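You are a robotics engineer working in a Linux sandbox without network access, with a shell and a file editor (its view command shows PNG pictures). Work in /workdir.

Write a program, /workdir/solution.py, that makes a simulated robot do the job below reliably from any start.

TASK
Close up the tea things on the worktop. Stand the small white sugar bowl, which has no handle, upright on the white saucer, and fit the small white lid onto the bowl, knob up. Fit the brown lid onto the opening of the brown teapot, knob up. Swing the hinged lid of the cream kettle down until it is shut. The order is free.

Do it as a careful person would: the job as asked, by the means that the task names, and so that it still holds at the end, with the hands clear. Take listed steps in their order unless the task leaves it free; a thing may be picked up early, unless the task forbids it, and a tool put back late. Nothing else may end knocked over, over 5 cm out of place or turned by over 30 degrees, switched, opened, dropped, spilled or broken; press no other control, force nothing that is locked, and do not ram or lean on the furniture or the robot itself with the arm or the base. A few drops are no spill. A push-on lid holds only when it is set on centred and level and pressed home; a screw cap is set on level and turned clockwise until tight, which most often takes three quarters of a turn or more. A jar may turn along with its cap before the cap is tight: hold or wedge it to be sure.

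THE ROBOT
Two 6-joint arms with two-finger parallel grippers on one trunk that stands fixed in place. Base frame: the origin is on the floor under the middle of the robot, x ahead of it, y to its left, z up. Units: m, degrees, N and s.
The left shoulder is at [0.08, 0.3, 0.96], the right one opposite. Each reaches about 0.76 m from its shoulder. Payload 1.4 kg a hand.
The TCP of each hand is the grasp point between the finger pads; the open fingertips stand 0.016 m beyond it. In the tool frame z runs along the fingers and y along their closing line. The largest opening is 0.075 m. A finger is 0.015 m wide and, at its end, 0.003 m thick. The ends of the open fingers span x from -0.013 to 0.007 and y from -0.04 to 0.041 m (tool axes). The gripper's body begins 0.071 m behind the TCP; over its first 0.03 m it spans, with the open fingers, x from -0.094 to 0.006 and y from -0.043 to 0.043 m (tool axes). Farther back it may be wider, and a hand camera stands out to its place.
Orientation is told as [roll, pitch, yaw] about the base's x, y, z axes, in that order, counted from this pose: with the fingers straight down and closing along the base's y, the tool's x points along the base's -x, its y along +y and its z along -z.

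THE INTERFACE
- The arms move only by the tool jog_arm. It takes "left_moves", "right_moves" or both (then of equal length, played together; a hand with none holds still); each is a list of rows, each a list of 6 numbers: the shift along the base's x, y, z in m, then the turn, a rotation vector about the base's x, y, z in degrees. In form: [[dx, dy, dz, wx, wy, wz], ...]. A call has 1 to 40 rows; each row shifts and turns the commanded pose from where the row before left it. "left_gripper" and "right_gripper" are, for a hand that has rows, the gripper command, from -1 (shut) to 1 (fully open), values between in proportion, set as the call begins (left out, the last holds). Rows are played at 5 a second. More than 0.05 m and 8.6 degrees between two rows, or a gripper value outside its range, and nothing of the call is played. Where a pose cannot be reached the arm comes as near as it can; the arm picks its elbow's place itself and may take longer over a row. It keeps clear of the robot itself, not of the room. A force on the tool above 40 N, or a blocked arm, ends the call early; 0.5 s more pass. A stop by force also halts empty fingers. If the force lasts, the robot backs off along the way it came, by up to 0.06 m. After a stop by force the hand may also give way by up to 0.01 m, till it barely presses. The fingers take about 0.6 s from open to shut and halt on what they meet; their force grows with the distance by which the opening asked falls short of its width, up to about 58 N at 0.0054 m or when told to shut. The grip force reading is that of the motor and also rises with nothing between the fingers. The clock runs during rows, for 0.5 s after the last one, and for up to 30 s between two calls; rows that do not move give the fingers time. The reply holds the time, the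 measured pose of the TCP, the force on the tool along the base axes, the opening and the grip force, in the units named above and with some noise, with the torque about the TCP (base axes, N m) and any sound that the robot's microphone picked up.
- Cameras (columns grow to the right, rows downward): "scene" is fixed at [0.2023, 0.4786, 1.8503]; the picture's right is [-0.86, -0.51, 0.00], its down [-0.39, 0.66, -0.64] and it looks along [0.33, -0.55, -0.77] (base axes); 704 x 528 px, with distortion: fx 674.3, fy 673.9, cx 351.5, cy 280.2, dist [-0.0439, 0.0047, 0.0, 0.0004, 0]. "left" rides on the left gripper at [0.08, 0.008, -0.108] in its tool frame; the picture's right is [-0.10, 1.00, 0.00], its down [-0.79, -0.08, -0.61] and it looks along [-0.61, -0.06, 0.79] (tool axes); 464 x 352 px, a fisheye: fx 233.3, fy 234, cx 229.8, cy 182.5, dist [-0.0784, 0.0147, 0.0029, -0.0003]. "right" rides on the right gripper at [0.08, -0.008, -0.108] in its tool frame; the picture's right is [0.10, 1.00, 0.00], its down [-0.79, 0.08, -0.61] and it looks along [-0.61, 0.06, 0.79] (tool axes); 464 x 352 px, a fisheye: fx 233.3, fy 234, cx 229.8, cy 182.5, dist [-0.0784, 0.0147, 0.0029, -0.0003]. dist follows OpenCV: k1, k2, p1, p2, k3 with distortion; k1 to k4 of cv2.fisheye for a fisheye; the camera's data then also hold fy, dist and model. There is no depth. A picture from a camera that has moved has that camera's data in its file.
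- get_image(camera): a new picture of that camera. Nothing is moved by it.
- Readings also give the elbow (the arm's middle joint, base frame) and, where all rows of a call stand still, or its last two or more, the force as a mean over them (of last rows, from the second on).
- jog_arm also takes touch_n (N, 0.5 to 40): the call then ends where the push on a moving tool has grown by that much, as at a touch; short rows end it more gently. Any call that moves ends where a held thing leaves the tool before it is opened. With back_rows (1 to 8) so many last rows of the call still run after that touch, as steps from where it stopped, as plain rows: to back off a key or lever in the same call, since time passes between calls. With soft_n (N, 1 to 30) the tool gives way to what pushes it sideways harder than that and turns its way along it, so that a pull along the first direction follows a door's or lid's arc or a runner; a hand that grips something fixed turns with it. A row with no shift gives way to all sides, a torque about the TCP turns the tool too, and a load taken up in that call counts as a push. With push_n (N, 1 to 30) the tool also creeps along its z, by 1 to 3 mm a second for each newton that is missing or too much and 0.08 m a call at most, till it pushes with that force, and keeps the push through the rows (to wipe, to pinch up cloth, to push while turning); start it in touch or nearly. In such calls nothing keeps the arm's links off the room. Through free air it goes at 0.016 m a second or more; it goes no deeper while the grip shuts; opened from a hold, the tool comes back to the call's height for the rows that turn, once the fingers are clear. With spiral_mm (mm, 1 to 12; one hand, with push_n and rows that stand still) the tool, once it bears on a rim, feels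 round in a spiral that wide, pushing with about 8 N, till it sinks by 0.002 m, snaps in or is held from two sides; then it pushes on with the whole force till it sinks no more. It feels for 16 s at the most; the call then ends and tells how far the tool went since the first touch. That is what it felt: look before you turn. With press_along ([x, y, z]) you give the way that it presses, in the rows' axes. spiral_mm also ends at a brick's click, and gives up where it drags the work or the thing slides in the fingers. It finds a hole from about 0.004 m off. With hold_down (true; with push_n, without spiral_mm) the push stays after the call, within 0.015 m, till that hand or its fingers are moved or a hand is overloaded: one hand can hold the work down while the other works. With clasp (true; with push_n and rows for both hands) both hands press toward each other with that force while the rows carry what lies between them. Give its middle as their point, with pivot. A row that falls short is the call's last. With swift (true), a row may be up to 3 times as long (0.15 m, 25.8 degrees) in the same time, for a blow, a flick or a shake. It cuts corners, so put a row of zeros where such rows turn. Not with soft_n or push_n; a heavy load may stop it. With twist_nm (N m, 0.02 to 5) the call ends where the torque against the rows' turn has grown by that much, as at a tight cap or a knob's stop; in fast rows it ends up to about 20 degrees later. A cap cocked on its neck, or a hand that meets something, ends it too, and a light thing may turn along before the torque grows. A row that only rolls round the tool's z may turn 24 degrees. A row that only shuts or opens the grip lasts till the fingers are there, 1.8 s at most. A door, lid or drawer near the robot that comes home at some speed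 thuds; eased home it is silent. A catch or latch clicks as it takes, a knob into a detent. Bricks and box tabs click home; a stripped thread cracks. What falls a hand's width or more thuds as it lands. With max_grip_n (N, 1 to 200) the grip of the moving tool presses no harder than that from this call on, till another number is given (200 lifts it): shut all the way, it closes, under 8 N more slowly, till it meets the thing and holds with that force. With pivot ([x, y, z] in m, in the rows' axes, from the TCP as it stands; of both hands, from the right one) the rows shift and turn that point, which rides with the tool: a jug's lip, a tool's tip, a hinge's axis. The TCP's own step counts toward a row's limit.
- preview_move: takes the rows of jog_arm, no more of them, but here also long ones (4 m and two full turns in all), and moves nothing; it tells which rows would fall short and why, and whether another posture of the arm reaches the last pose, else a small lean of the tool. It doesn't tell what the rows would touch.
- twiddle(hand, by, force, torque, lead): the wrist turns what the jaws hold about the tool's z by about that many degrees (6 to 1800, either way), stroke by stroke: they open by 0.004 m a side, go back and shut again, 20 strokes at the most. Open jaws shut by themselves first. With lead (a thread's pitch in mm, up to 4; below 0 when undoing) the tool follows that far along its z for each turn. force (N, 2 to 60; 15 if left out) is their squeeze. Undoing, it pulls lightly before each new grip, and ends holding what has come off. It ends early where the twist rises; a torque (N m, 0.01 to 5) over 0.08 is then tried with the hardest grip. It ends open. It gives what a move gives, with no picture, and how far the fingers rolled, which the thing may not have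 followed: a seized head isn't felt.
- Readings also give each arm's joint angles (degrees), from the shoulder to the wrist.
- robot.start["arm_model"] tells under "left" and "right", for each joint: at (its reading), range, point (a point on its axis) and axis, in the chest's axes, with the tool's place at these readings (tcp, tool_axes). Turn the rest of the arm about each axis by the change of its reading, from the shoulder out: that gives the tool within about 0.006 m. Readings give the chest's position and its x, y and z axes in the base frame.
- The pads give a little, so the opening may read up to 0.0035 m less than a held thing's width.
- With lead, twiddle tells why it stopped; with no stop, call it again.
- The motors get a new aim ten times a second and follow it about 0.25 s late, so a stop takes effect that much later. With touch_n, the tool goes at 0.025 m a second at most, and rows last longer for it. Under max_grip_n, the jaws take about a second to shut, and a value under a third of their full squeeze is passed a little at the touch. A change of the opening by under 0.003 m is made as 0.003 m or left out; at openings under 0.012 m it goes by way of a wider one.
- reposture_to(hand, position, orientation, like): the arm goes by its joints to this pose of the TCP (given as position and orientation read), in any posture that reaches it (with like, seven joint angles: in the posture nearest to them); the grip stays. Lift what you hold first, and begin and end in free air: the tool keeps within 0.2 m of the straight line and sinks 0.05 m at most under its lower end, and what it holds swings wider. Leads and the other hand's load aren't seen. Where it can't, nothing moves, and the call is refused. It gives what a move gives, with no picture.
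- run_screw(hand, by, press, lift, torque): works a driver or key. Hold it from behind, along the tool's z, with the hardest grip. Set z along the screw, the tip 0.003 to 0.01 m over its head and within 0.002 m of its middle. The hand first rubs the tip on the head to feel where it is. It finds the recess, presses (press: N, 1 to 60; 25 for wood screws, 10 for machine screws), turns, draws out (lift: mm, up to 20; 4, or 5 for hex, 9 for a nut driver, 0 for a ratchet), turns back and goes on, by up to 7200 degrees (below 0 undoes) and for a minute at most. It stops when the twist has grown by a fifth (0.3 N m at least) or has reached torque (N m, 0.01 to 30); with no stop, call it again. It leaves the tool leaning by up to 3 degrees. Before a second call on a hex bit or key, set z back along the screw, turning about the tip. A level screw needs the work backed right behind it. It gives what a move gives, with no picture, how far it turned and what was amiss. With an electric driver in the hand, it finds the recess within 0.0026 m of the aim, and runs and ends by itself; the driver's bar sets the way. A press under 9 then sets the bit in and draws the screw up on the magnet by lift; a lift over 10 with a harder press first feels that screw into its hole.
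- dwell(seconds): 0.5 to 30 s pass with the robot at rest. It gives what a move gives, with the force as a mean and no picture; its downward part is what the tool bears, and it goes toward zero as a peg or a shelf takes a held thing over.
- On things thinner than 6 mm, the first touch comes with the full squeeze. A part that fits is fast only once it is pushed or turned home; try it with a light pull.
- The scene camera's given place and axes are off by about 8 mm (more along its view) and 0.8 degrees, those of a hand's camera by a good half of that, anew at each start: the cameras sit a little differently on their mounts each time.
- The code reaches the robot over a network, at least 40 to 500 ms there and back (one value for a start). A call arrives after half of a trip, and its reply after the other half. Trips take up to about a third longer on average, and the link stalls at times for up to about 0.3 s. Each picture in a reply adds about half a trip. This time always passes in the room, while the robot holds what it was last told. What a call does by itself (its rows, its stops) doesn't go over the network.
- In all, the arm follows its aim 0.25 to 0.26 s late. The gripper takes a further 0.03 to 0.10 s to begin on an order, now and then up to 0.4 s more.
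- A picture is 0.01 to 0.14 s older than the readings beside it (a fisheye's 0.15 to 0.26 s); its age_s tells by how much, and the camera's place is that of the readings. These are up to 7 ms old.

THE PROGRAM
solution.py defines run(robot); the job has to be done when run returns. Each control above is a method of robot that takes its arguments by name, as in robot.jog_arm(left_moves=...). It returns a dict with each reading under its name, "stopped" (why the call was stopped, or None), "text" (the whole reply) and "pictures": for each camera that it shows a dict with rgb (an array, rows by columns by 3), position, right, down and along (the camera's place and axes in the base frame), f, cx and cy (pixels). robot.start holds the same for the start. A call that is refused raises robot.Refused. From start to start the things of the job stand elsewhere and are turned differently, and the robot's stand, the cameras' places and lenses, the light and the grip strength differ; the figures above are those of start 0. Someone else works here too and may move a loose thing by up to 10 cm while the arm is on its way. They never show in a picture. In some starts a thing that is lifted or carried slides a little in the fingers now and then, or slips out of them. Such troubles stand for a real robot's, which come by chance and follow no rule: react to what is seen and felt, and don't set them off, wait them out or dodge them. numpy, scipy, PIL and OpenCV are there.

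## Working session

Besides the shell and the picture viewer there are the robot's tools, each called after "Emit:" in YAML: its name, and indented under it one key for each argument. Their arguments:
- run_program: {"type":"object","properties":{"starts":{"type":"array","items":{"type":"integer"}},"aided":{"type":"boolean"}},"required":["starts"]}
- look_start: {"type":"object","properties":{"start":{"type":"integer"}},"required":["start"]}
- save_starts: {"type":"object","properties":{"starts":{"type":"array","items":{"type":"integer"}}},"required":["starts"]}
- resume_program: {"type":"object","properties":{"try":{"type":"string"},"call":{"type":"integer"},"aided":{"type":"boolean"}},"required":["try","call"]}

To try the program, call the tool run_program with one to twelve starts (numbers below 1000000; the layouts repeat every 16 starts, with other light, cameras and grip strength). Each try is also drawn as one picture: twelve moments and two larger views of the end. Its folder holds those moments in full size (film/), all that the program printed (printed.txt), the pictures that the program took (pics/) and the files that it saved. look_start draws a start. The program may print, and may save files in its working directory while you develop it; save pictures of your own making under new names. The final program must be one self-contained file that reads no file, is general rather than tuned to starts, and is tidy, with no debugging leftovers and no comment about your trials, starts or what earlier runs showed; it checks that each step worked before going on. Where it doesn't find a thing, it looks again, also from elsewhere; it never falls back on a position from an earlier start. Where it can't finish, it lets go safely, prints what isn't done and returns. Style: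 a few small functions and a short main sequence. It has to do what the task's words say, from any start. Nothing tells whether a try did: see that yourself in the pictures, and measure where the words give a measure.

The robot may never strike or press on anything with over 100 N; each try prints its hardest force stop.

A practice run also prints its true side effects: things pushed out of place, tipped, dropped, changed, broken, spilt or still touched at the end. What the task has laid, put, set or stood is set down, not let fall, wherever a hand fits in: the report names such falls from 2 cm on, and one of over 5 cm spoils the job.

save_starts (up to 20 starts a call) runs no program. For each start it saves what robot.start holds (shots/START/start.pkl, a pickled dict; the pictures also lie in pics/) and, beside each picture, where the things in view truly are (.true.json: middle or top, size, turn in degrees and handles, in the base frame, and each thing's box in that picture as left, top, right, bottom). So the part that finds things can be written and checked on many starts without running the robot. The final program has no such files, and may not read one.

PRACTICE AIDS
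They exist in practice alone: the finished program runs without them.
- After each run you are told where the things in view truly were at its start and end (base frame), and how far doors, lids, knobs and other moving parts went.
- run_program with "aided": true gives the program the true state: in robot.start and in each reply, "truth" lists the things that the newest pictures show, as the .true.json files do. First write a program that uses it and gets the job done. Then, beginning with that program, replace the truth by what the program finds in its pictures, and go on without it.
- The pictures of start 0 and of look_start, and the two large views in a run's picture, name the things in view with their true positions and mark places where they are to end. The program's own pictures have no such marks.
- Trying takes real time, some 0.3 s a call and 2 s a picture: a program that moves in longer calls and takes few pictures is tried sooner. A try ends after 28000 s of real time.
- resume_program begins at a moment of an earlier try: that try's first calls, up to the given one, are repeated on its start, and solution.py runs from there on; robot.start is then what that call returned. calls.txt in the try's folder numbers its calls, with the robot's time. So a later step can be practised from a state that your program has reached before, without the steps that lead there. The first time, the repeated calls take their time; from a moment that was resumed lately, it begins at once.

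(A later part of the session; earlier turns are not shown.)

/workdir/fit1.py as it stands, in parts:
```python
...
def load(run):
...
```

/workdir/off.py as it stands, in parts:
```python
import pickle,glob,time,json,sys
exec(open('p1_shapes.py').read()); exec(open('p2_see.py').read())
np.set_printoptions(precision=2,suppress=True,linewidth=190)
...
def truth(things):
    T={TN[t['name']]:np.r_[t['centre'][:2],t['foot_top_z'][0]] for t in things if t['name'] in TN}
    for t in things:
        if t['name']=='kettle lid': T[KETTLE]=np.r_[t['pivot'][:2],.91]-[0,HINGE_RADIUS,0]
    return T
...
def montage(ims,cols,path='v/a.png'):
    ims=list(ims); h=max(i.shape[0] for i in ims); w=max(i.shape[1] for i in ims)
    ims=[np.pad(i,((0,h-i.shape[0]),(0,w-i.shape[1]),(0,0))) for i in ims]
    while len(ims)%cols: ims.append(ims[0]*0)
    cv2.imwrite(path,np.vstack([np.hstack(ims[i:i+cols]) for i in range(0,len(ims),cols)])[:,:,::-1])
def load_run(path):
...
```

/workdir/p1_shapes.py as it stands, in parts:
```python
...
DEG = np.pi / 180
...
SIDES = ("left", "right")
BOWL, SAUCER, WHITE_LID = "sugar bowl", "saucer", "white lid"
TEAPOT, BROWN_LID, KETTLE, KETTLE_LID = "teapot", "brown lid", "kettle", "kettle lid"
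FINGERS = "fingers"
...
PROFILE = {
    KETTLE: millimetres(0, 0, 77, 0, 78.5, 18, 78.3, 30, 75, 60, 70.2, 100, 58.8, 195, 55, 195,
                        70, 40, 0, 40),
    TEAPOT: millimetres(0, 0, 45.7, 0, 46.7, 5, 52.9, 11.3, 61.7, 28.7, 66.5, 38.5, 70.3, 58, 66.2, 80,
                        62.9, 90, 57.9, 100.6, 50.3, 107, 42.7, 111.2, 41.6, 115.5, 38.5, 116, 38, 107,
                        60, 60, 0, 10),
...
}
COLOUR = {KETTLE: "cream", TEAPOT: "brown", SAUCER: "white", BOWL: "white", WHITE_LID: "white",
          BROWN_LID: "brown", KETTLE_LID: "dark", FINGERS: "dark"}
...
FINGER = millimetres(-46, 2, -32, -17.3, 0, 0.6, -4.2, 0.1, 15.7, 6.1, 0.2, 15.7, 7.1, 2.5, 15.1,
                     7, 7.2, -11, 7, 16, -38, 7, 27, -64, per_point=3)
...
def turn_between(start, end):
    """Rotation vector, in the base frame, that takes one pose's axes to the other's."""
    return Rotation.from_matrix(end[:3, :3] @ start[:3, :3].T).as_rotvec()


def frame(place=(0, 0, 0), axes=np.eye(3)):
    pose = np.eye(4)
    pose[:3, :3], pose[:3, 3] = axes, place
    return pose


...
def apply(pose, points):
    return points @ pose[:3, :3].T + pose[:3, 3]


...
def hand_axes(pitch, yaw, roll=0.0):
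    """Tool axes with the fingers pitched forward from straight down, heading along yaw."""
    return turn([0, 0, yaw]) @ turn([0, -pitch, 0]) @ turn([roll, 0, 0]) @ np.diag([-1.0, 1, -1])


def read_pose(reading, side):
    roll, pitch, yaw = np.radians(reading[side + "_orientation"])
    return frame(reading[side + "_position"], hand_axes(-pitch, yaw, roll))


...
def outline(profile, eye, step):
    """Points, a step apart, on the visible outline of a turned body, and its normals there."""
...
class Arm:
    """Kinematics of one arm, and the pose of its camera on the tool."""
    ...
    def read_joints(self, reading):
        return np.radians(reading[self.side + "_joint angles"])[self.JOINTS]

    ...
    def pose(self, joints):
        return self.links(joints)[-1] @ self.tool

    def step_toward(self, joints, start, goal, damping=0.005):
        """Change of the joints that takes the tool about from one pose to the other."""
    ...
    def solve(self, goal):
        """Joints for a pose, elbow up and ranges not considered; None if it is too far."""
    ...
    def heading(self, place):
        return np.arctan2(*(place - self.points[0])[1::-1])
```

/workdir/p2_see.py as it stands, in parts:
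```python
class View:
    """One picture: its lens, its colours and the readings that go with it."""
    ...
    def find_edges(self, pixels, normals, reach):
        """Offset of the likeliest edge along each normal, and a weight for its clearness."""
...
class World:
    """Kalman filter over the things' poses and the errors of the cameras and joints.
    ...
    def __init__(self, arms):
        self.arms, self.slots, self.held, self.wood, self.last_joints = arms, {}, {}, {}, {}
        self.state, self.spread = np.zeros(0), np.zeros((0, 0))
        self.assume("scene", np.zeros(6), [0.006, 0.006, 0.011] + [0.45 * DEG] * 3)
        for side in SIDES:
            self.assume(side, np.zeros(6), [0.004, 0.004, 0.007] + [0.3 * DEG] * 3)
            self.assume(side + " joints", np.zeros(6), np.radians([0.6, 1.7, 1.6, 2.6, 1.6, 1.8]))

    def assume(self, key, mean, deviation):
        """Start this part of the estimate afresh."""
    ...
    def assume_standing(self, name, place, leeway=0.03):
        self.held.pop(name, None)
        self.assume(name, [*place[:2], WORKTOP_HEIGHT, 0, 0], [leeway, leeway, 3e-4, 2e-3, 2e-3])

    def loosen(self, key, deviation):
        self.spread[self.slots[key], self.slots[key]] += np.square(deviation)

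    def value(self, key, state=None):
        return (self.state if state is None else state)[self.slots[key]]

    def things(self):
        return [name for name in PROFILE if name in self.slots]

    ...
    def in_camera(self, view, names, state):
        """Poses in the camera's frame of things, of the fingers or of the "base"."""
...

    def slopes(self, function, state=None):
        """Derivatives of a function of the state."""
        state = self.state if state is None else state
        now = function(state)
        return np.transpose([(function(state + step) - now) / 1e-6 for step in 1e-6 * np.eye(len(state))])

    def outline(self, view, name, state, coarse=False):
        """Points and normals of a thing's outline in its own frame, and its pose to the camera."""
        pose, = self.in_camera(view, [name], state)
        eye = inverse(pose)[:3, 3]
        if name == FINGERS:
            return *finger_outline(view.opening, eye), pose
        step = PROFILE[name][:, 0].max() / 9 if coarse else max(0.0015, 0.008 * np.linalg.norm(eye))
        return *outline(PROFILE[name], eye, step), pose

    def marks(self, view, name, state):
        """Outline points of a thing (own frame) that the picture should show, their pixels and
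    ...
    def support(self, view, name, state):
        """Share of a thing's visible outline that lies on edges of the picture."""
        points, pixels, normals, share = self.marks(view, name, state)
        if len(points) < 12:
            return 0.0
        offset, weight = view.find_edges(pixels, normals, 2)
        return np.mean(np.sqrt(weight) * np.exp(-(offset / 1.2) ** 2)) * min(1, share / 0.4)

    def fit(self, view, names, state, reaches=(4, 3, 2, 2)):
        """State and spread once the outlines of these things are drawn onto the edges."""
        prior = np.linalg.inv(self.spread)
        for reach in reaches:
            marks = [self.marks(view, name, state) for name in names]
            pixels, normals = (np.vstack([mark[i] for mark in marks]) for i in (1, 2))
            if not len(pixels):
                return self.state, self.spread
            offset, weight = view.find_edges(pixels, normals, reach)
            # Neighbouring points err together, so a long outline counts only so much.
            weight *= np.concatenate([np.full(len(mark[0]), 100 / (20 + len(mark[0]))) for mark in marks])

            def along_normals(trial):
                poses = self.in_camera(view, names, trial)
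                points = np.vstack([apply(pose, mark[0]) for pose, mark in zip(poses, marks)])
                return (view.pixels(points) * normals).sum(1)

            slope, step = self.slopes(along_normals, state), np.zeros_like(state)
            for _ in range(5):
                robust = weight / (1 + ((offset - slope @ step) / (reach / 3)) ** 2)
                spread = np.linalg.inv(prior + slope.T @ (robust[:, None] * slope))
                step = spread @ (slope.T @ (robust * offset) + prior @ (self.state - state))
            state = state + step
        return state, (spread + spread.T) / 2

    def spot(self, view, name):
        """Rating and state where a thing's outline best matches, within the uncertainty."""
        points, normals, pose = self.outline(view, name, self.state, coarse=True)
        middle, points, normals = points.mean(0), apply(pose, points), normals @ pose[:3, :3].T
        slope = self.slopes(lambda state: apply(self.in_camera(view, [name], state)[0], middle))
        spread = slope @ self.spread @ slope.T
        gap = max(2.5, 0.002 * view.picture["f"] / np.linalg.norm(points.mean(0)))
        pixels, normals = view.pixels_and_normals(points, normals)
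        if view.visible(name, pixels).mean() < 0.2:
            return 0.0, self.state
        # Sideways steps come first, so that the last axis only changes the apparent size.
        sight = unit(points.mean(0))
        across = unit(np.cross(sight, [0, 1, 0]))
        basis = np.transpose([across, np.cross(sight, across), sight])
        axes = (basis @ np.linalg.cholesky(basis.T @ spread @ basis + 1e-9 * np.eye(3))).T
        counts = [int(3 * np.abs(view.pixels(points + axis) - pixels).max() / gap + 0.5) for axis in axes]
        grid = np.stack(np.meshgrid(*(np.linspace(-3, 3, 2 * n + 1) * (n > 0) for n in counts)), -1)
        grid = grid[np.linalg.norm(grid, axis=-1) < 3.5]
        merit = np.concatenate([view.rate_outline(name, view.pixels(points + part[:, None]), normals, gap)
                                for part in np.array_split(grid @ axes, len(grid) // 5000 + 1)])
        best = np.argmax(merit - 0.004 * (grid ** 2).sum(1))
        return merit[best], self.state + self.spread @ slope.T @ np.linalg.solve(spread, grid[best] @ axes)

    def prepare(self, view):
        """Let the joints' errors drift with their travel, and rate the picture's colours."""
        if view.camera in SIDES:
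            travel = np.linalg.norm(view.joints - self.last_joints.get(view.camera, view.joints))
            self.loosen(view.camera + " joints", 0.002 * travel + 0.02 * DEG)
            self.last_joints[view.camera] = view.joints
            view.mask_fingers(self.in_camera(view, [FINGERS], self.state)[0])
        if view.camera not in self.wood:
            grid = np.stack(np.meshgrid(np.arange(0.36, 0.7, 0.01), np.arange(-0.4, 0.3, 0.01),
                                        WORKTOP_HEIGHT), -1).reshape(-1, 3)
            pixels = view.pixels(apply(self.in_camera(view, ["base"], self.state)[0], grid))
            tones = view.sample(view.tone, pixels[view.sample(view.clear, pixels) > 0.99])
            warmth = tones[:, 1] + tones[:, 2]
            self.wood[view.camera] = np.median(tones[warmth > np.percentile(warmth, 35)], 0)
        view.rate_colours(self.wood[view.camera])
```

View /workdir/v/a.png

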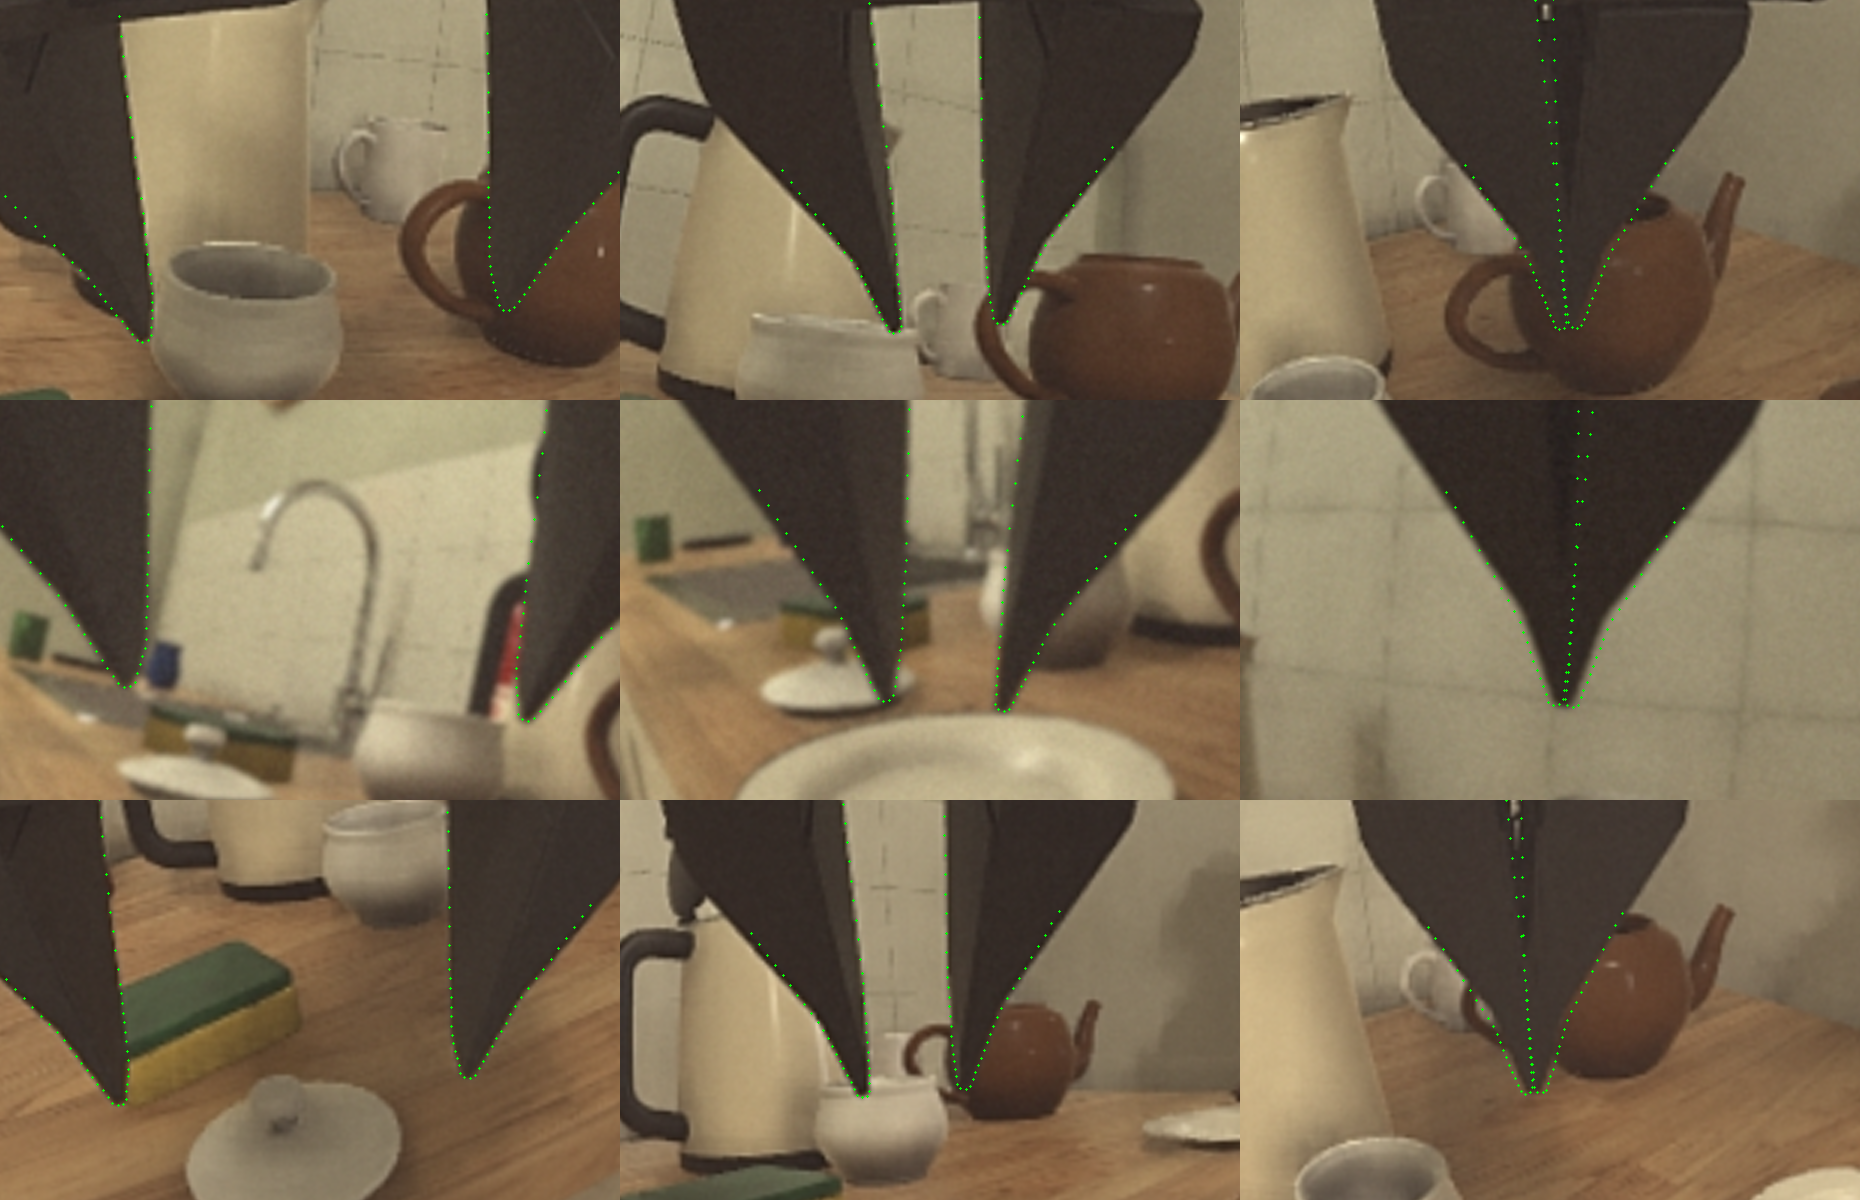

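```bash
cd /workdir && python - <<'EOF'
s=open('p2_see.py').read()
a=s.index('    def slopes(self'); b=s.index('    def outline(self')
s=s[:a]+'''    def slopes(self, function, view, name, state):
        """Derivatives of something that depends on how a thing lies before a camera."""
        now = function(state)
        slope = np.zeros((len(now), len(state)))
        keys = {view.camera, view.camera + " joints", name, KETTLE if name == KETTLE_LID else name}
        for i in np.concatenate([self.slots[key] for key in keys if key in self.slots]):
            slope[:, i] = (function(state + 1e-6 * (np.arange(len(state)) == i)) - now) / 1e-6
        return slope

'''+s[b:]
a=s.index('    def fit(self'); b=s.index('    def spot(self')
s=s[:a]+'''    def fit(self, view, name, state):
        """State and spread once a thing's outline is drawn onto the edges near it."""
        prior = np.linalg.inv(self.spread)
        for reach in (4, 3, 2, 2):
            points, pixels, normals, _ = self.marks(view, name, state)
            if len(points) < 12:
                return self.state, self.spread
            offset, weight = view.find_edges(pixels, normals, reach)
            # Neighbouring points err together, so a long outline counts only so much.
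            weight *= 100 / (20 + len(points))

            def along_normals(trial):
                return (view.pixels(apply(self.in_camera(view, [name], trial)[0], points)) * normals).sum(1)

            slope, step = self.slopes(along_normals, view, name, state), np.zeros_like(state)
            for _ in range(5):
                robust = weight / (1 + ((offset - slope @ step) / (reach / 3)) ** 2)
                spread = np.linalg.inv(prior + slope.T @ (robust[:, None] * slope))
                step = spread @ (slope.T @ (robust * offset) + prior @ (self.state - state))
            state = state + step
        return state, (spread + spread.T) / 2

'''+s[b:]
s=s.replace("slope = self.slopes(lambda state: apply(self.in_camera(view, [name], state)[0], middle))","slope = self.slopes(lambda state: apply(self.in_camera(view, [name], state)[0], middle),\n                            view, name, self.state)")
s=s.replace('''    def prepare(self''','''    def match(self, view, name, state):
        """Fit from a rough match: its quality (0 to 1), the new state and the new spread."""
        state, spread = self.fit(view, name, state)
        change = state - self.state
        surprise = change @ np.linalg.solve(self.spread, change)
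        return self.support(view, name, state) * (surprise < 40), state, spread

    def track(self, view, name):
        """Correct the estimate if the thing shows about where it is expected."""
        rating, state = self.spot(view, name)
        quality, state, spread = self.match(view, name, state) if rating > 0.25 else (0, None, None)
        self.note = (rating, quality)
        if quality > 0.4:
            self.state, self.spread = state, spread
        return quality > 0.4

    def search(self, view, name, places, leeway):
        """Find a thing anew, standing on the worktop near one of these places."""
        before = self.state.copy(), self.spread.copy()
        rough = []
        for place in places:
            self.assume_standing(name, place, leeway)
            rating, state = self.spot(view, name)
            if rating > 0.35 and self.has_room(name, self.value(name, state)):
                rough.append((rating, place, state))
        found = []
        for rating, place, state in sorted(rough, key=lambda item: -item[0])[:4]:
            self.assume_standing(name, place, leeway)
            quality, state, spread = self.match(view, name, state)
            found.append((rating * quality, state, spread, rating, quality))
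        self.note = [(round(f[3], 2), round(f[4], 2), self.value(name, f[1])[:2]) for f in found]
        merit, state, spread = max(found, key=lambda item: item[0], default=(0, None, None))[:3]
        self.state, self.spread = (state, spread) if merit > 0.25 else before
        (self.known.add if merit > 0.25 else self.known.discard)(name)
        return merit > 0.25

    def has_room(self, name, place):
        return all(np.linalg.norm(self.place(other)[:2] - place[:2]) > RADIUS[name] + RADIUS[other] - 0.02
                   for other in self.known - {name, KETTLE_LID} - set(self.held))

    def prepare(self''')
s=s.replace("return [name for name in PROFILE if name in self.slots]","return [name for name in PROFILE if name in self.known]")
s=s.replace('''        self.state, self.spread = np.zeros(0), np.zeros((0, 0))
''','''        self.state, self.spread, self.known = np.zeros(0), np.zeros((0, 0)), set()
        for name in PROFILE:
            self.assume(name, np.zeros(2 if name == KETTLE_LID else 5), 1.0)
''')
s=s.replace("PROFILE[name][:, 0].max() / 9","RADIUS[name] / 9")
open('p2_see.py','w').write(s)
s=open('p1_shapes.py').read()
s=s.replace("COLOUR = {","RADIUS = {name: profile[:, 0].max() for name, profile in PROFILE.items()}\nCOLOUR = {",1)
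open('p1_shapes.py','w').write(s)
EOF
cat > t9.py <<'EOF'
exec(open('off.py').read())
TILES=[(x,y) for x in np.arange(.38,.82,.13) for y in np.arange(-.5,.35,.13)]
for i in range(int(sys.argv[1]),20,2):
    st=pickle.load(open(f'shots/{i}/start.pkl','rb')); T=truth(json.load(open(f'shots/{i}/pics/000_scene.true.json'))['things'])
    W=World({s:Arm(st,s) for s in SIDES}); v=View('scene',st['pictures']['scene']); W.prepare(v); t0=time.time(); o=''
    for n in (KETTLE,TEAPOT,SAUCER,BOWL,WHITE_LID,BROWN_LID):
        ok=W.search(v,n,TILES,.03)
        if n not in T: o+=f'{n[:7]} hidden {ok} | '; continue
        g=[f'{a:.2f},{b:.2f}' for a,b,p in W.note if np.linalg.norm(p-T[n][:2])<.04][:1]; bad=[(a*b,f'{a:.2f},{b:.2f}') for a,b,p in W.note if np.linalg.norm(p-T[n][:2])>=.04]
        o+=f"{n[:5]} {'' if ok and np.linalg.norm(W.place(n)-T[n])<.04 else 'WRONG' if ok else 'MISS'}{''.join(g)}/{max(bad)[1] if bad else ''} | "
    print(i,o,round(time.time()-t0,1),flush=True)
EOF
export OMP_NUM_THREADS=1; (python t9.py 0 > v/o0.txt 2>&1 & python t9.py 1 > v/o1.txt 2>&1; wait); cat v/o0.txt v/o1.txt | cut -c1-250
```

```text
0 kettl 0.61,0.60/0.44,0.47 | teapo 0.65,0.58/ | sauce 0.92,0.96/0.42,0.32 | sugar 0.84,0.94/0.46,0.48 | white 0.82,0.92/0.45,0.35 | brown 0.71,0.89/0.46,0.20 |  4.6
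2 kettl 0.57,0.63/0.42,0.45 | teapo 0.66,0.77/ | sauce 0.97,0.98/0.50,0.33 | sugar 0.57,0.66/0.54,0.43 | white WRONG/0.52,0.51 | brown 0.77,0.80/0.58,0.38 |  2.8
4 kettl 0.56,0.60/0.48,0.45 | teapo 0.69,0.78/ | sauce 0.97,0.98/0.51,0.39 | sugar 0.53,0.58/0.54,0.42 | white 0.60,0.61/0.55,0.43 | brown 0.67,0.82/0.48,0.52 |  2.0
6 kettl 0.63,0.67/0.42,0.47 | teapo 0.64,0.57/ | sauce 0.97,0.97/0.46,0.39 | sugar 0.86,0.93/0.56,0.36 | white 0.84,0.96/0.49,0.46 | brown 0.76,0.93/0.48,0.16 |  4.9
8 kettl 0.61,0.63/ | teapo 0.57,0.64/ | sauce 0.92,0.88/0.42,0.54 | sugar 0.84,0.86/0.65,0.52 | white 0.79,0.89/0.52,0.55 | brown 0.76,0.67/0.56,0.43 |  4.8
10 kettl 0.65,0.64/ | teapo 0.64,0.70/ | sauce 0.96,0.98/0.44,0.50 | sugar 0.85,0.94/0.49,0.48 | white 0.54,0.59/0.53,0.47 | brown 0.77,0.77/0.48,0.51 |  2.7
12 kettl 0.59,0.63/ | teapo 0.60,0.75/ | sauce 0.92,0.95/0.47,0.43 | sugar 0.80,0.90/0.39,0.25 | white 0.58,0.60/0.49,0.24 | brown 0.76,0.78/0.42,0.42 |  3.2
14 kettl 0.63,0.65/0.44,0.45 | teapo 0.55,0.58/ | sauce 0.96,0.85/0.44,0.32 | sugar 0.83,0.93/0.56,0.50 | white 0.80,0.93/0.50,0.49 | brown 0.63,0.64/0.66,0.40 |  3.8
16 kettl 0.62,0.62/0.39,0.44 | teapo 0.67,0.64/ | sauce 0.91,0.93/ | sugar 0.85,0.90/0.50,0.51 | white 0.80,0.95/0.44,0.24 | brown 0.71,0.81/0.47,0.11 |  4.0
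18 kettl 0.60,0.57/0.39,0.38 | teapo 0.53,0.68/ | sauce 0.92,0.93/0.47,0.30 | sugar 0.82,0.85/0.66,0.43 | white 0.60,0.61/0.49,0.65 | brown 0.78,0.73/0.48,0.09 |  4.4
1 kettl 0.61,0.71/0.42,0.37 | teapo WRONG0.68,0.62/0.68,0.66 | sauce 0.94,0.98/0.93,0.98 | sugar 0.82,0.89/0.56,0.42 | white 0.67,0.81/0.50,0.34 | brown 0.73,0.82/0.51,0.46 |  2.4
3 kettl 0.63,0.72/0.44,0.51 | teapo 0.70,0.71/0.37,0.25 | sauce 0.93,0.98/0.52,0.41 | sugar 0.86,0.92/0.58,0.49 | white 0.77,0.91/0.51,0.44 | brown 0.78,0.83/0.55,0.36 |  2.2
5 kettl 0.55,0.54/ | teapo 0.64,0.70/0.39,0.28 | sauce 0.96,0.91/0.44,0.43 | sugar 0.85,0.89/0.45,0.51 | white 0.82,0.97/ | brown 0.67,0.75/0.49,0.37 |  4.2
7 kettl 0.62,0.68/0.42,0.50 | teapo 0.73,0.65/ | sauce 0.93,0.98/0.45,0.46 | sugar 0.84,0.96/0.52,0.34 | white 0.53,0.62/0.52,0.46 | brown 0.76,0.80/0.52,0.21 |  3.3
9 kettl 0.61,0.54/0.44,0.42 | teapo 0.68,0.64/ | sauce 0.96,0.94/0.38,0.35 | sugar 0.85,0.94/0.49,0.51 | white 0.80,0.98/0.45,0.63 | brown 0.69,0.88/0.44,0.39 |  4.2
11 kettl 0.59,0.68/0.43,0.55 | teapo 0.73,0.79/ | sauce 0.75,0.72/0.52,0.44 | sugar 0.77,0.91/0.42,0.29 | white 0.57,0.52/0.45,0.25 | brown 0.62,0.70/0.52,0.64 |  2.3
13 kettl 0.62,0.71/0.41,0.47 | teapo 0.65,0.69/ | sauce 0.95,0.98/0.49,0.47 | sugar 0.84,0.93/ | white 0.61,0.67/0.55,0.40 | brown 0.80,0.77/0.51,0.19 |  2.2
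15 kettl 0.60,0.54/0.40,0.39 | teapo 0.72,0.79/0.66,0.80 | sauce 0.97,0.98/0.44,0.41 | sugar 0.82,0.93/0.51,0.68 | white 0.86,0.89/0.64,0.00 | brown 0.83,0.87/0.58,0.30 |  1.8
17 kettl 0.65,0.77/0.41,0.39 | teapo 0.64,0.66/0.35,0.35 | sauce 0.95,0.96/0.59,0.47 | sugar 0.83,0.90/0.54,0.43 | white 0.80,0.95/0.52,0.43 | brown 0.73,0.85/0.53,0.00 |  2.0
19 kettl 0.62,0.72/0.43,0.49 | teapo 0.69,0.71/ | sauce 0.92,0.98/0.53,0.48 | sugar 0.81,0.90/0.55,0.36 | white 0.79,0.94/0.49,0.38 | brown 0.77,0.84/0.49,0.16 |  2.1
```

```bash
cd /workdir && python - <<'EOF'
s=open('p2_see.py').read()
a=s.index('    def fit(self'); b=s.index('    def spot(self')
s=s[:a]+'''    def fit(self, view, name, state):
        """State and spread once a thing's outline is drawn onto the edges near it."""
        prior = np.linalg.inv(self.spread)
        for reach in (4, 3, 2, 2):
            points, pixels, normals, _ = self.marks(view, name, state)
            if len(points) < 12:
                return self.state, self.spread

            def seen(trial):
                return apply(self.in_camera(view, [name], trial)[0], points)

            offset, weight = view.find_edges(pixels, normals, reach)
            slope = self.slopes(lambda trial: (view.pixels(seen(trial)) * normals).sum(1), view, name, state)
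            # Neighbouring points err together, and the whole outline may look a little swollen.
            weight *= 100 / (20 + len(points))
            swell = np.hypot(0.3, 3e-4 * view.picture["f"] / np.linalg.norm(seen(state).mean(0)))
            step = np.zeros_like(state)
            for _ in range(5):
                robust = weight / (1 + ((offset - slope @ step) / (reach / 3)) ** 2)
                trust = np.diag(robust) - np.outer(robust, robust) / (robust.sum() + swell ** -2)
                spread = np.linalg.inv(prior + slope.T @ trust @ slope)
                step = spread @ (slope.T @ trust @ offset + prior @ (self.state - state))
            state = state + step
        return state, (spread + spread.T) / 2

'''+s[b:]
s=s.replace('''        return self.support(view, name, state) * (surprise < 40), state, spread''','''        self.surprise = surprise
        return self.support(view, name, state) * (surprise < 40), state, spread''')
open('p2_see.py','w').write(s)
EOF
cat > t13.py <<'EOF'
exec(open('off.py').read())
TILES=[(x,y) for x in np.arange(.38,.82,.13) for y in np.arange(-.5,.35,.13)]
ORDER=(SAUCER,BOWL,WHITE_LID,BROWN_LID,TEAPOT,KETTLE)
run=sys.argv[1]
st,arms,V=load_run('runs/'+run); W=World(arms); fing=set(); out=[]
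for i,v in enumerate(V):
    T=truth(v.truth); W.prepare(v); t0=time.time(); o=''
    if v.camera=='scene' and not W.known:
        for n in ORDER: W.search(v,n,TILES,.03)
    else:
        if v.camera in SIDES and v.camera not in fing and W.track(v,FINGERS):
            fing.add(v.camera); v.clear=v.unmasked.copy(); W.prepare(v)
        for n in ORDER:
            if n in T and n in W.known and np.linalg.norm(W.place(n)-T[n])>.035 and n!=KETTLE: W.assume_standing(n,T[n],.02); o+='[moved]'
            if n not in W.known: continue
            W.loosen(n,[2e-4,2e-4,0,0,0]); W.surprise=0
            ok=W.track(v,n); sh=W.marks(v,n,W.state)[3]
            o+=f"{n[:3]}{'+' if ok else '-'}{W.note[0]*100:02.0f},{W.note[1]*100:02.0f},s{W.surprise:02.0f},v{sh*100:02.0f} " if W.note[0] else n[:3]+' '*15
    print(i,v.camera[0],o,round(time.time()-t0,1),flush=True); out.append((W.state.copy(),set(W.known)))
    if v.camera=='scene': print({n:(W.place(n)-T[n])[:2]*1000 for n in T if n in W.known})
for k in ('scene','left','right'): print(k,W.value(k)[:3]*1000,W.value(k)[3:]/DEG)
for k in SIDES: print(k,W.value(k+' joints')/DEG)
pickle.dump(out,open(f'v/st_{run}.pkl','wb'))
EOF
export OMP_NUM_THREADS=1; (python t13.py 003_start4 > v/o0.txt 2>&1 & python t13.py 003_start5 > v/o1.txt 2>&1; wait); cat v/o0.txt v/o1.txt | cut -c1-250
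```

```text
0 s  1.6
{'saucer': array([  2.88, -19.8 ]), 'white lid': array([  2.6 , -18.28]), 'brown lid': array([  4.13, -21.63]), 'teapot': array([  6.65, -19.51]), 'kettle': array([  3.72, -18.26])}
1 l sau+84,76,s04,v100 whi+86,87,s02,v100 bro+90,86,s00,v100 tea               ket+32,57,s00,v46  0.2
2 l sau+74,65,s04,v100 whi+87,89,s01,v100 bro+84,77,s01,v100 tea+75,90,s00,v81 ket+48,70,s00,v87  0.2
3 l sau+84,75,s00,v100 whi+85,90,s01,v100 bro+89,82,s00,v100 tea+59,81,s00,v41 ket-23,00,s00,v24  0.2
4 l sau+68,62,s01,v100 whi+84,89,s00,v100 bro+76,75,s00,v100 tea+82,90,s00,v62 ket+50,58,s01,v64  0.2
5 l sau+74,65,s01,v100 whi               bro+82,72,s01,v100 tea+71,81,s03,v80 ket+51,71,s01,v100  0.2
6 l sau+72,57,s01,v100 whi               bro+79,76,s03,v100 tea+65,82,s01,v100 ket                0.2
7 l sau+74,56,s02,v100 whi               bro+77,74,s00,v100 tea+69,87,s00,v100 ket-23,00,s00,v27  0.2
8 l sau+88,76,s03,v100 whi               bro+88,81,s02,v100 tea+79,80,s02,v67 ket+33,56,s00,v47  0.2
9 l sau+86,73,s01,v78 whi               bro+86,85,s00,v100 tea+39,61,s01,v29 ket+42,62,s01,v69  0.2
10 l sau+77,71,s01,v100 whi               bro+85,85,s00,v100 tea+76,81,s00,v72 ket+47,60,s01,v81  0.2
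11 l sau+64,68,s01,v42 whi               bro+81,78,s00,v79 tea+76,80,s01,v100 ket+42,62,s01,v83  0.2
12 l sau+74,66,s01,v100 whi               bro+88,82,s00,v100 tea+70,79,s00,v57 ket+47,58,s00,v73  0.2
13 l sau               whi               bro               tea+76,90,s01,v100 ket+47,70,s01,v94  0.1
14 l sau               whi               bro+83,89,s00,v86 tea+74,89,s00,v100 ket+50,72,s01,v87  0.2
15 l sau               whi               bro               tea+70,88,s00,v100 ket+54,72,s01,v68  0.1
16 l sau               whi               bro               tea+72,88,s03,v100 ket+50,64,s01,v84  0.1
17 l sau+95,89,s03,v100 whi               bro+88,89,s00,v100 tea+62,89,s00,v46 ket+53,72,s00,v100  0.2
18 r sau+57,57,s04,v100 whi+62,87,s10,v100 bro+48,67,s01,v48 tea+75,85,s04,v83 ket+50,70,s00,v99  0.3
19 r sau+90,68,s10,v100 whi+81,89,s03,v100 bro+67,77,s00,v59 tea+79,81,s07,v61 ket+41,67,s01,v65  0.2
20 r sau+96,66,s05,v89 whi+71,84,s07,v43 bro+64,88,s03,v100 tea               ket                0.1
21 r sau+96,66,s01,v100 whi+90,92,s01,v100 bro-23,00,s00,v21 tea+74,81,s00,v100 ket-24,00,s00,v36  0.1
22 r sau+95,61,s01,v61 whi+54,69,s05,v33 bro+35,52,s02,v31 tea+49,65,s01,v47 ket-24,00,s00,v29  0.2
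23 r sau+88,58,s02,v57 whi               bro+52,72,s01,v85 tea+51,70,s00,v54 ket-20,00,s00,v30  0.1
24 r sau+33,47,s00,v20 whi               bro+38,67,s04,v45 tea+65,79,s01,v57 ket+45,76,s00,v71  0.2
25 r sau+36,50,s00,v21 whi               bro+56,68,s01,v100 tea+57,71,s01,v56 ket+46,74,s00,v64  0.2
26 r sau               whi+77,85,s02,v100 bro               tea               ket+41,71,s00,v67  0.1
27 r sau               whi               bro               tea+65,79,s10,v100 ket+52,79,s02,v100  0.1
28 s sau+97,96,s00,v100 whi+71,76,s00,v100 bro+68,80,s01,v100 tea+70,81,s00,v100 ket+56,59,s00,v100  0.1
{'saucer': array([-10.85,  -6.62]), 'white lid': array([-4.83, -4.84]), 'brown lid': array([-15.12,  -8.1 ]), 'teapot': array([-10.53, -10.22]), 'kettle': array([ -5.75, -11.82])}
scene [-14.52   2.71  -9.28] [-0.42  1.21  0.86]
left [-5.8  -1.41 -9.54] [ 0.12 -0.18 -0.08]
right [-0.05 -1.63  0.11] [-0.03 -0.11 -0.14]
left [ 0.79 -0.19  0.07  0.31 -1.5  -3.32]
right [-1.14  0.34  0.26  3.42  0.41  0.7 ]
0 s  4.2
{'sugar bowl': array([-4.96, -5.45]), 'saucer': array([-4.21, -6.02]), 'white lid': array([-4.94, -6.3 ]), 'brown lid': array([-3.27, -8.17]), 'teapot': array([-6.39, -3.7 ]), 'kettle': array([-4.5 , -3.79])}
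1 l sau+70,76,s08,v100 sug+47,66,s02,v79 whi+87,83,s05,v100 bro+85,78,s02,v100 tea+88,95,s00,v72 ket+40,78,s00,v58  0.4
2 l sau+78,68,s03,v100 sug+57,78,s02,v83 whi+90,87,s00,v100 bro+85,82,s00,v100 tea+85,88,s01,v100 ket+27,55,s00,v31  0.3
3 l sau+85,72,s04,v100 sug+59,78,s03,v79 whi+86,91,s00,v100 bro+86,82,s00,v100 tea+48,82,s00,v34 ket+27,44,s00,v24  0.3
4 l sau+77,64,s01,v69 sug+63,82,s04,v100 [moved]whi+83,86,s01,v100 bro+89,80,s02,v84 tea               ket+39,76,s00,v40  0.3
5 l sau+87,68,s03,v100 sug+57,85,s01,v100 whi+47,72,s01,v32 bro+88,79,s05,v100 tea+72,94,s00,v78 ket+42,81,s00,v79  0.3
6 l sau+85,56,s01,v100 sug               whi               bro+84,72,s01,v100 tea+74,95,s00,v73 ket+31,78,s00,v40  0.2
7 l sau+83,67,s01,v100 sug               whi               bro+82,73,s01,v100 tea+67,94,s00,v100 ket-22,00,s00,v30  0.2
8 l sau+80,56,s07,v100 sug               whi               bro+82,63,s03,v100 tea+71,86,s08,v100 ket                0.2
9 l sau+67,87,s05,v40 sug+71,91,s01,v100 whi               bro               tea+80,87,s01,v100 ket+51,79,s00,v62  0.2
10 l sau+78,66,s02,v100 sug+74,92,s01,v100 whi+79,79,s01,v66 bro+86,84,s01,v100 tea+80,78,s02,v63 ket+39,73,s00,v54  0.3
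11 l sau+78,61,s04,v87 sug+74,90,s06,v100 whi               bro+85,81,s01,v100 tea+83,86,s01,v65 ket+41,76,s01,v62  0.2
12 l sau+74,89,s01,v44 sug+62,83,s00,v100 whi               bro               tea+84,86,s01,v100 ket+37,78,s00,v47  0.2
13 l sau+49,68,s01,v30 sug+78,90,s02,v100 whi               bro               tea+79,89,s00,v100 ket+47,76,s00,v72  0.2
14 l sau               sug+77,91,s05,v60 whi               bro               tea+79,85,s02,v100 ket+49,76,s00,v81  0.2
15 l sau               sug+75,91,s01,v71 whi               bro               tea+68,93,s00,v100 ket+39,66,s00,v52  0.2
16 l sau               sug+76,90,s02,v61 whi               bro               tea+76,87,s00,v100 ket+51,76,s00,v71  0.2
17 l sau+86,90,s04,v100 sug+73,91,s00,v100 whi+85,93,s01,v100 bro+91,86,s00,v100 tea+82,88,s02,v100 ket+49,71,s00,v45  0.2
18 r sau+80,78,s03,v100 sug+34,78,s20,v75 whi+83,90,s04,v100 bro               tea+78,90,s02,v100 ket+43,83,s01,v78  0.4
19 r sau+94,48,s05,v100 sug-24,00,s00,v25 whi+88,83,s02,v100 bro               tea+41,77,s01,v34 ket-15,00,s00,v40  0.2
20 r sau+98,80,s03,v100 sug-22,00,s00,v21 whi+85,86,s01,v100 bro+32,74,s00,v35 tea+66,81,s00,v75 ket                0.2
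21 r sau+95,81,s02,v91 sug               whi+91,86,s02,v100 bro               tea+72,83,s00,v100 ket                0.2
22 r sau               sug               whi               bro+73,80,s02,v100 tea+82,89,s10,v100 ket                0.1
23 r sau+82,54,s02,v66 sug+37,85,s03,v100 whi               bro+42,57,s01,v41 tea+79,83,s00,v92 ket+31,93,s03,v48  0.2
24 r sau+64,55,s01,v40 sug+46,87,s01,v100 whi               bro               tea+70,78,s02,v100 ket+42,86,s00,v77  0.2
25 r sau+81,44,s01,v61 sug+35,81,s01,v100 whi+42,49,s01,v28 bro               tea+68,79,s01,v78 ket+40,79,s00,v100  0.2
26 r sau+84,64,s02,v54 sug+62,82,s01,v100 whi               bro+53,63,s01,v67 tea+46,83,s01,v41 ket+33,83,s01,v55  0.2
27 r sau               sug+49,72,s03,v100 whi+88,89,s03,v59 bro               tea+36,54,s03,v31 ket+38,73,s01,v65  0.2
28 r sau               sug+47,70,s13,v100 whi+88,77,s01,v62 bro               tea               ket+39,72,s08,v56  0.2
29 r sau               sug+43,65,s10,v84 whi+84,80,s04,v75 bro               tea               ket+31,74,s01,v54  0.2
30 r sau               sug+44,74,s01,v100 whi+86,75,s01,v65 bro               tea               ket+41,72,s00,v79  0.2
31 r sau               sug+61,81,s02,v50 whi               bro               tea+76,82,s03,v62 ket+52,79,s02,v100  0.2
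32 s sau+96,89,s00,v100 sug+85,89,s00,v100 whi+82,93,s03,v100 bro+70,74,s00,v100 tea+63,66,s00,v100 ket+55,60,s01,v100  0.1
{'sugar bowl': array([ 11.57, -10.47]), 'saucer': array([ 8.25, -8.02]), 'white lid': array([10.44, -6.82]), 'brown lid': array([  2.29, -10.1 ]), 'teapot': array([  2.95, -11.51]), 'kettle': array([ 11.74, -13.16])}
scene [-22.04  -7.71   5.54] [-0.04  1.31  0.64]
left [-0.9  -2.11  1.25] [ 0.17  0.06 -0.12]
right [ 3.41  1.27 -1.67] [-0.23  0.09  0.11]
left [ 0.39 -0.25  0.07 -4.42 -1.72  1.23]
right [-0.67  0.53 -0.98 -0.18  1.13 -1.61]
```

```bash
cd /workdir && cat >> off.py <<'EOF'
def crop(W,v,n,size=450,state=None,pad=1.25,gamma=.8):
    state=W.state if state is None else state
    px=W.marks(v,n,state)[1]; c=(px.min(0)+px.max(0))/2; h=np.ptp(px,axis=0).max()/2*pad; S=size/2/h
    M=np.array([[S,0,size/2-S*c[0]],[0,S,size/2-S*c[1]]]); im=cv2.warpAffine(v.picture['rgb'],M,(size,size),flags=cv2.INTER_CUBIC)
    im=(255*(im/255.)**gamma).astype(np.uint8)
    for u in px: cv2.circle(im,tuple(np.round(M@[*u,1]).astype(int).tolist()),1,(0,255,0),-1)
    return im[::-1,::-1] if v.camera in SIDES else im
EOF
cat > t14.py <<'EOF'
exec(open('off.py').read())
run='003_start5'
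st,arms,V=load_run('runs/'+run); W=World(arms); out=pickle.load(open(f'v/st_{run}.pkl','rb')); ims=[]
for i,n in ((5,SAUCER),(6,SAUCER),(8,SAUCER),(19,SAUCER),(9,BOWL),(10,BOWL),(18,BOWL),(28,BOWL),(1,WHITE_LID),(2,WHITE_LID),(22,BROWN_LID),(31,TEAPOT)):
    W.state,W.known=out[i]; W.prepare(V[i]); ims.append(crop(W,V[i],n))
montage(ims,4)
EOF
python t14.py
```

```text
(no output)
```

View /workdir/v/a.png

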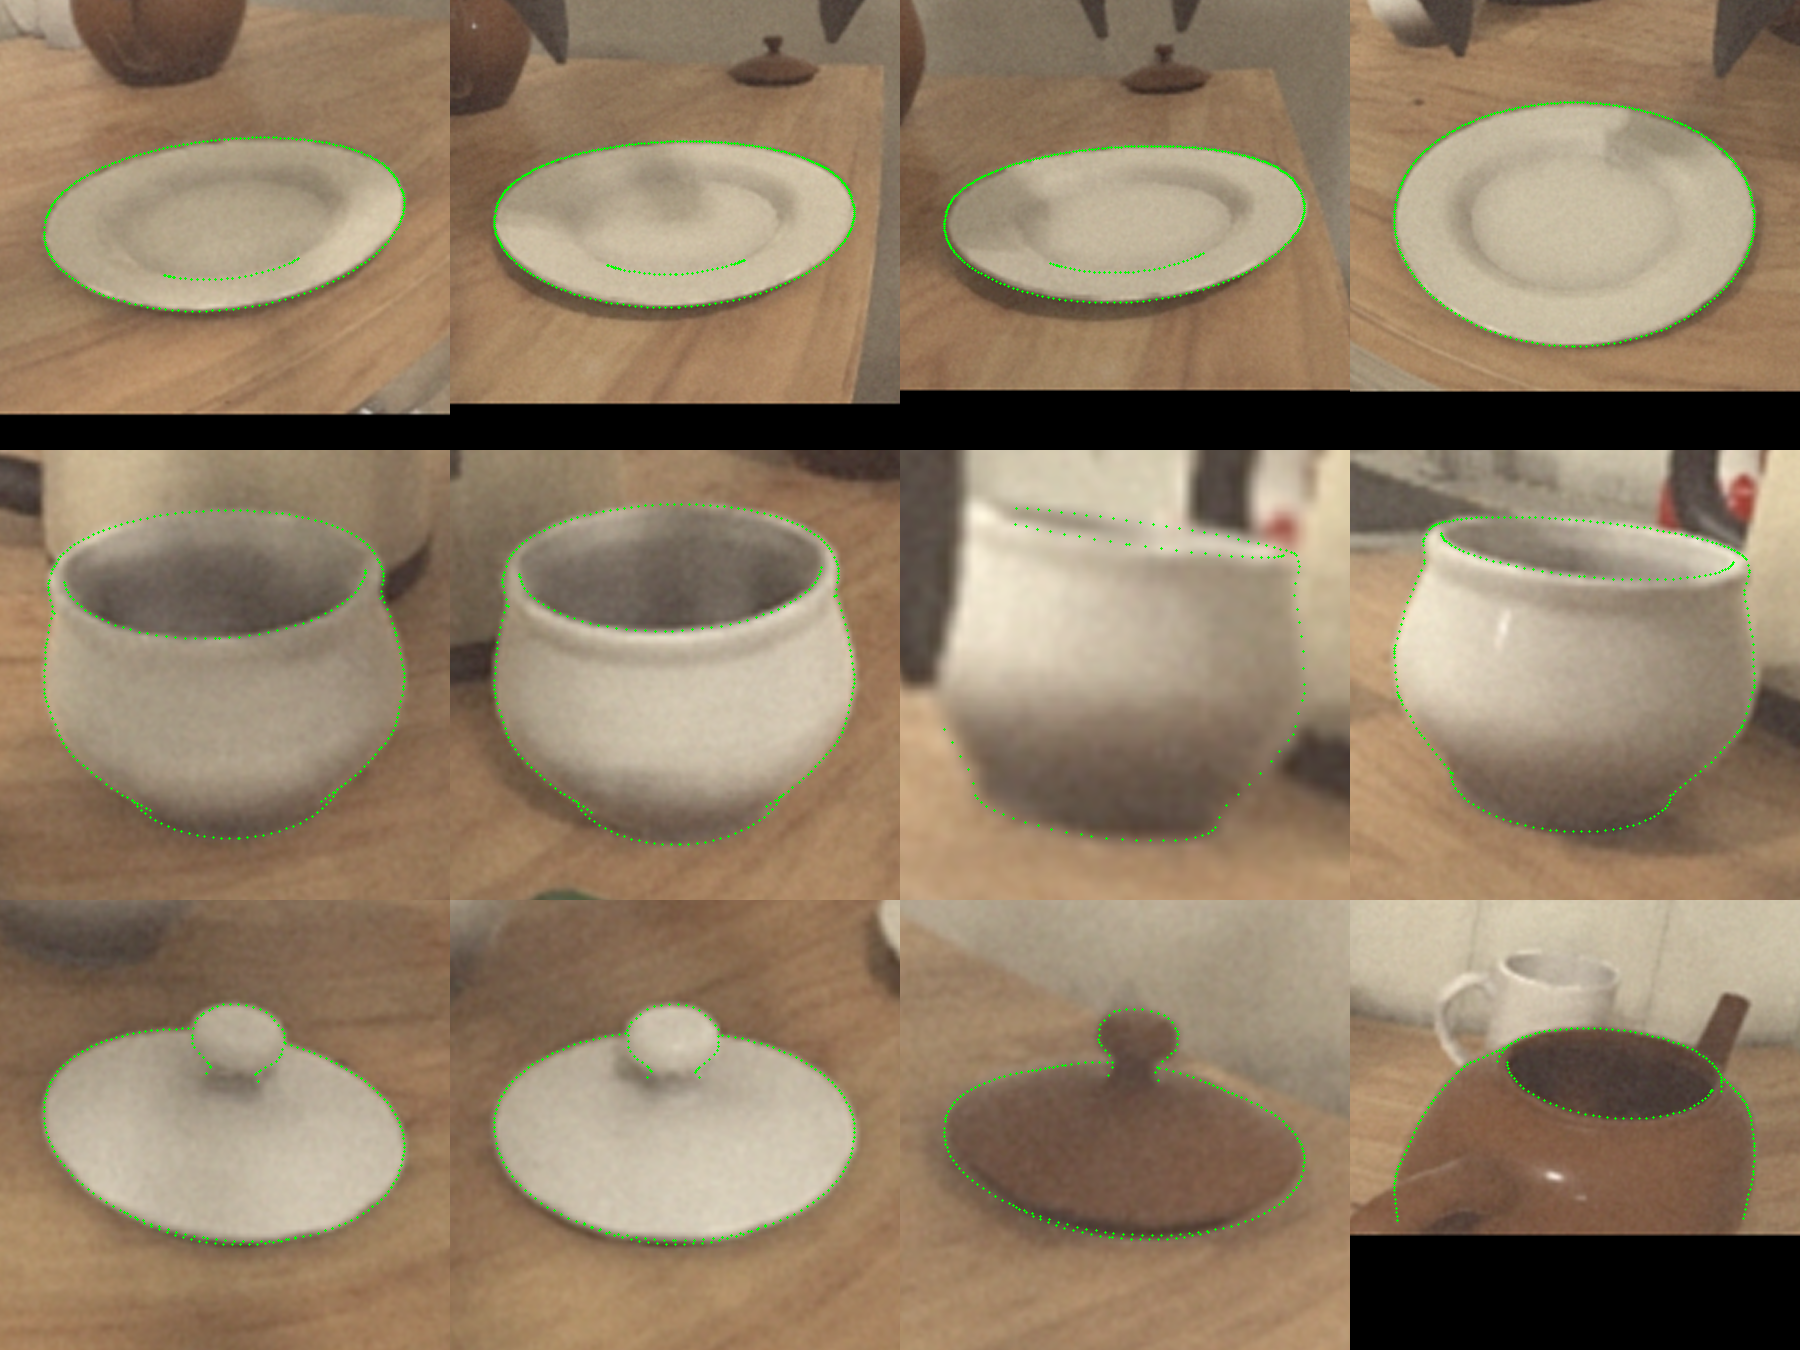

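```bash
cd /workdir
cat > solution.py <<'EOF'
exec(open('/workdir/p1_shapes.py').read())
import pickle
def run(robot):
    rng=np.random.default_rng(1); st=robot.start; arms={s:Arm(st,s) for s in SIDES}
    aim={s:read_pose(st,s) for s in SIDES}; log=[]; R=[st]
    def jog(side,poses,step=.02,tail=0):
        rows=[]
        for p in poses:
            d=p[:3,3]-aim[side][:3,3]; w=np.degrees(turn_between(aim[side],p)); n=int(max(np.linalg.norm(d)/step,np.linalg.norm(w)/(step*200)))+1
            rows+=[np.r_[d,w]/n]*n; aim[side]=p
        rows+=[np.zeros(6)]*tail
        R[0]=robot.jog_arm(**{side+'_moves':np.array(rows).tolist()})
        if R[0]['stopped'] or 'reach' in R[0]['text']: print(R[0]['stopped'],R[0]['text'][:200])
        return read_pose(R[0],side)
    for side,spots in (('left',[((.43,-.05,1.1),35),((.5,.1,1.1),35)]),('right',[((.63,-.25,1.12),58),((.42,-.33,1.08),50)])):
        A=arms[side]; p=aim[side][:3,3]
        jog(side,[frame([p[0]-.02,p[1],1.03],hand_axes(20*DEG,0)),frame([.35,p[1],1.15],hand_axes(35*DEG,0))])
        for P,pitch in spots:
            P=np.array(P); base=frame(P,hand_axes(pitch*DEG,A.heading(P))); jog(side,[base])
            for mode in ('plain','back','backslow'):
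                for t in range(4):
                    goal=base.copy(); goal[:3,3]+=rng.uniform(-.008,.008,3); q=A.solve(goal); lag=np.zeros(6); o=[]
                    up=A.solve(frame(goal[:3,3]+[0,0,.025],goal[:3,:3])); back=up-np.where(q-up<-1e-3,-1,1)*np.radians([1,2,1.5,1.3,1.2,1])
                    for it in range(4):
                        if mode=='plain': now=jog(side,[A.pose(q+lag)],.005,1)
                        elif mode=='back': now=jog(side,[A.pose(back+lag),A.pose(q+lag)],.015,1)
                        else: jog(side,[A.pose(back+lag)],.015); now=jog(side,[A.pose(q+lag)],.005,1)
                        lag=lag+A.step_toward(A.read_joints(R[0]),now,goal); o.append(np.r_[(now-goal)[:3,3]*1000,np.degrees(turn_between(goal,now))])
                    if mode!='plain':
                        low=frame(goal[:3,3]-[0,0,.012],goal[:3,:3]); now=jog(side,[A.pose(A.solve(low)+lag)],.003,1); o.append(np.r_[(now-low)[:3,3]*1000,np.degrees(turn_between(low,now))])
                    log.append((side,P,mode,np.array(o),np.degrees(lag),np.degrees(q-up)))
        jog(side,[frame([.35,p[1],1.15],hand_axes(35*DEG,0))])
    pickle.dump(log,open('log.pkl','wb'))
EOF
```

```text
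(no output)
```

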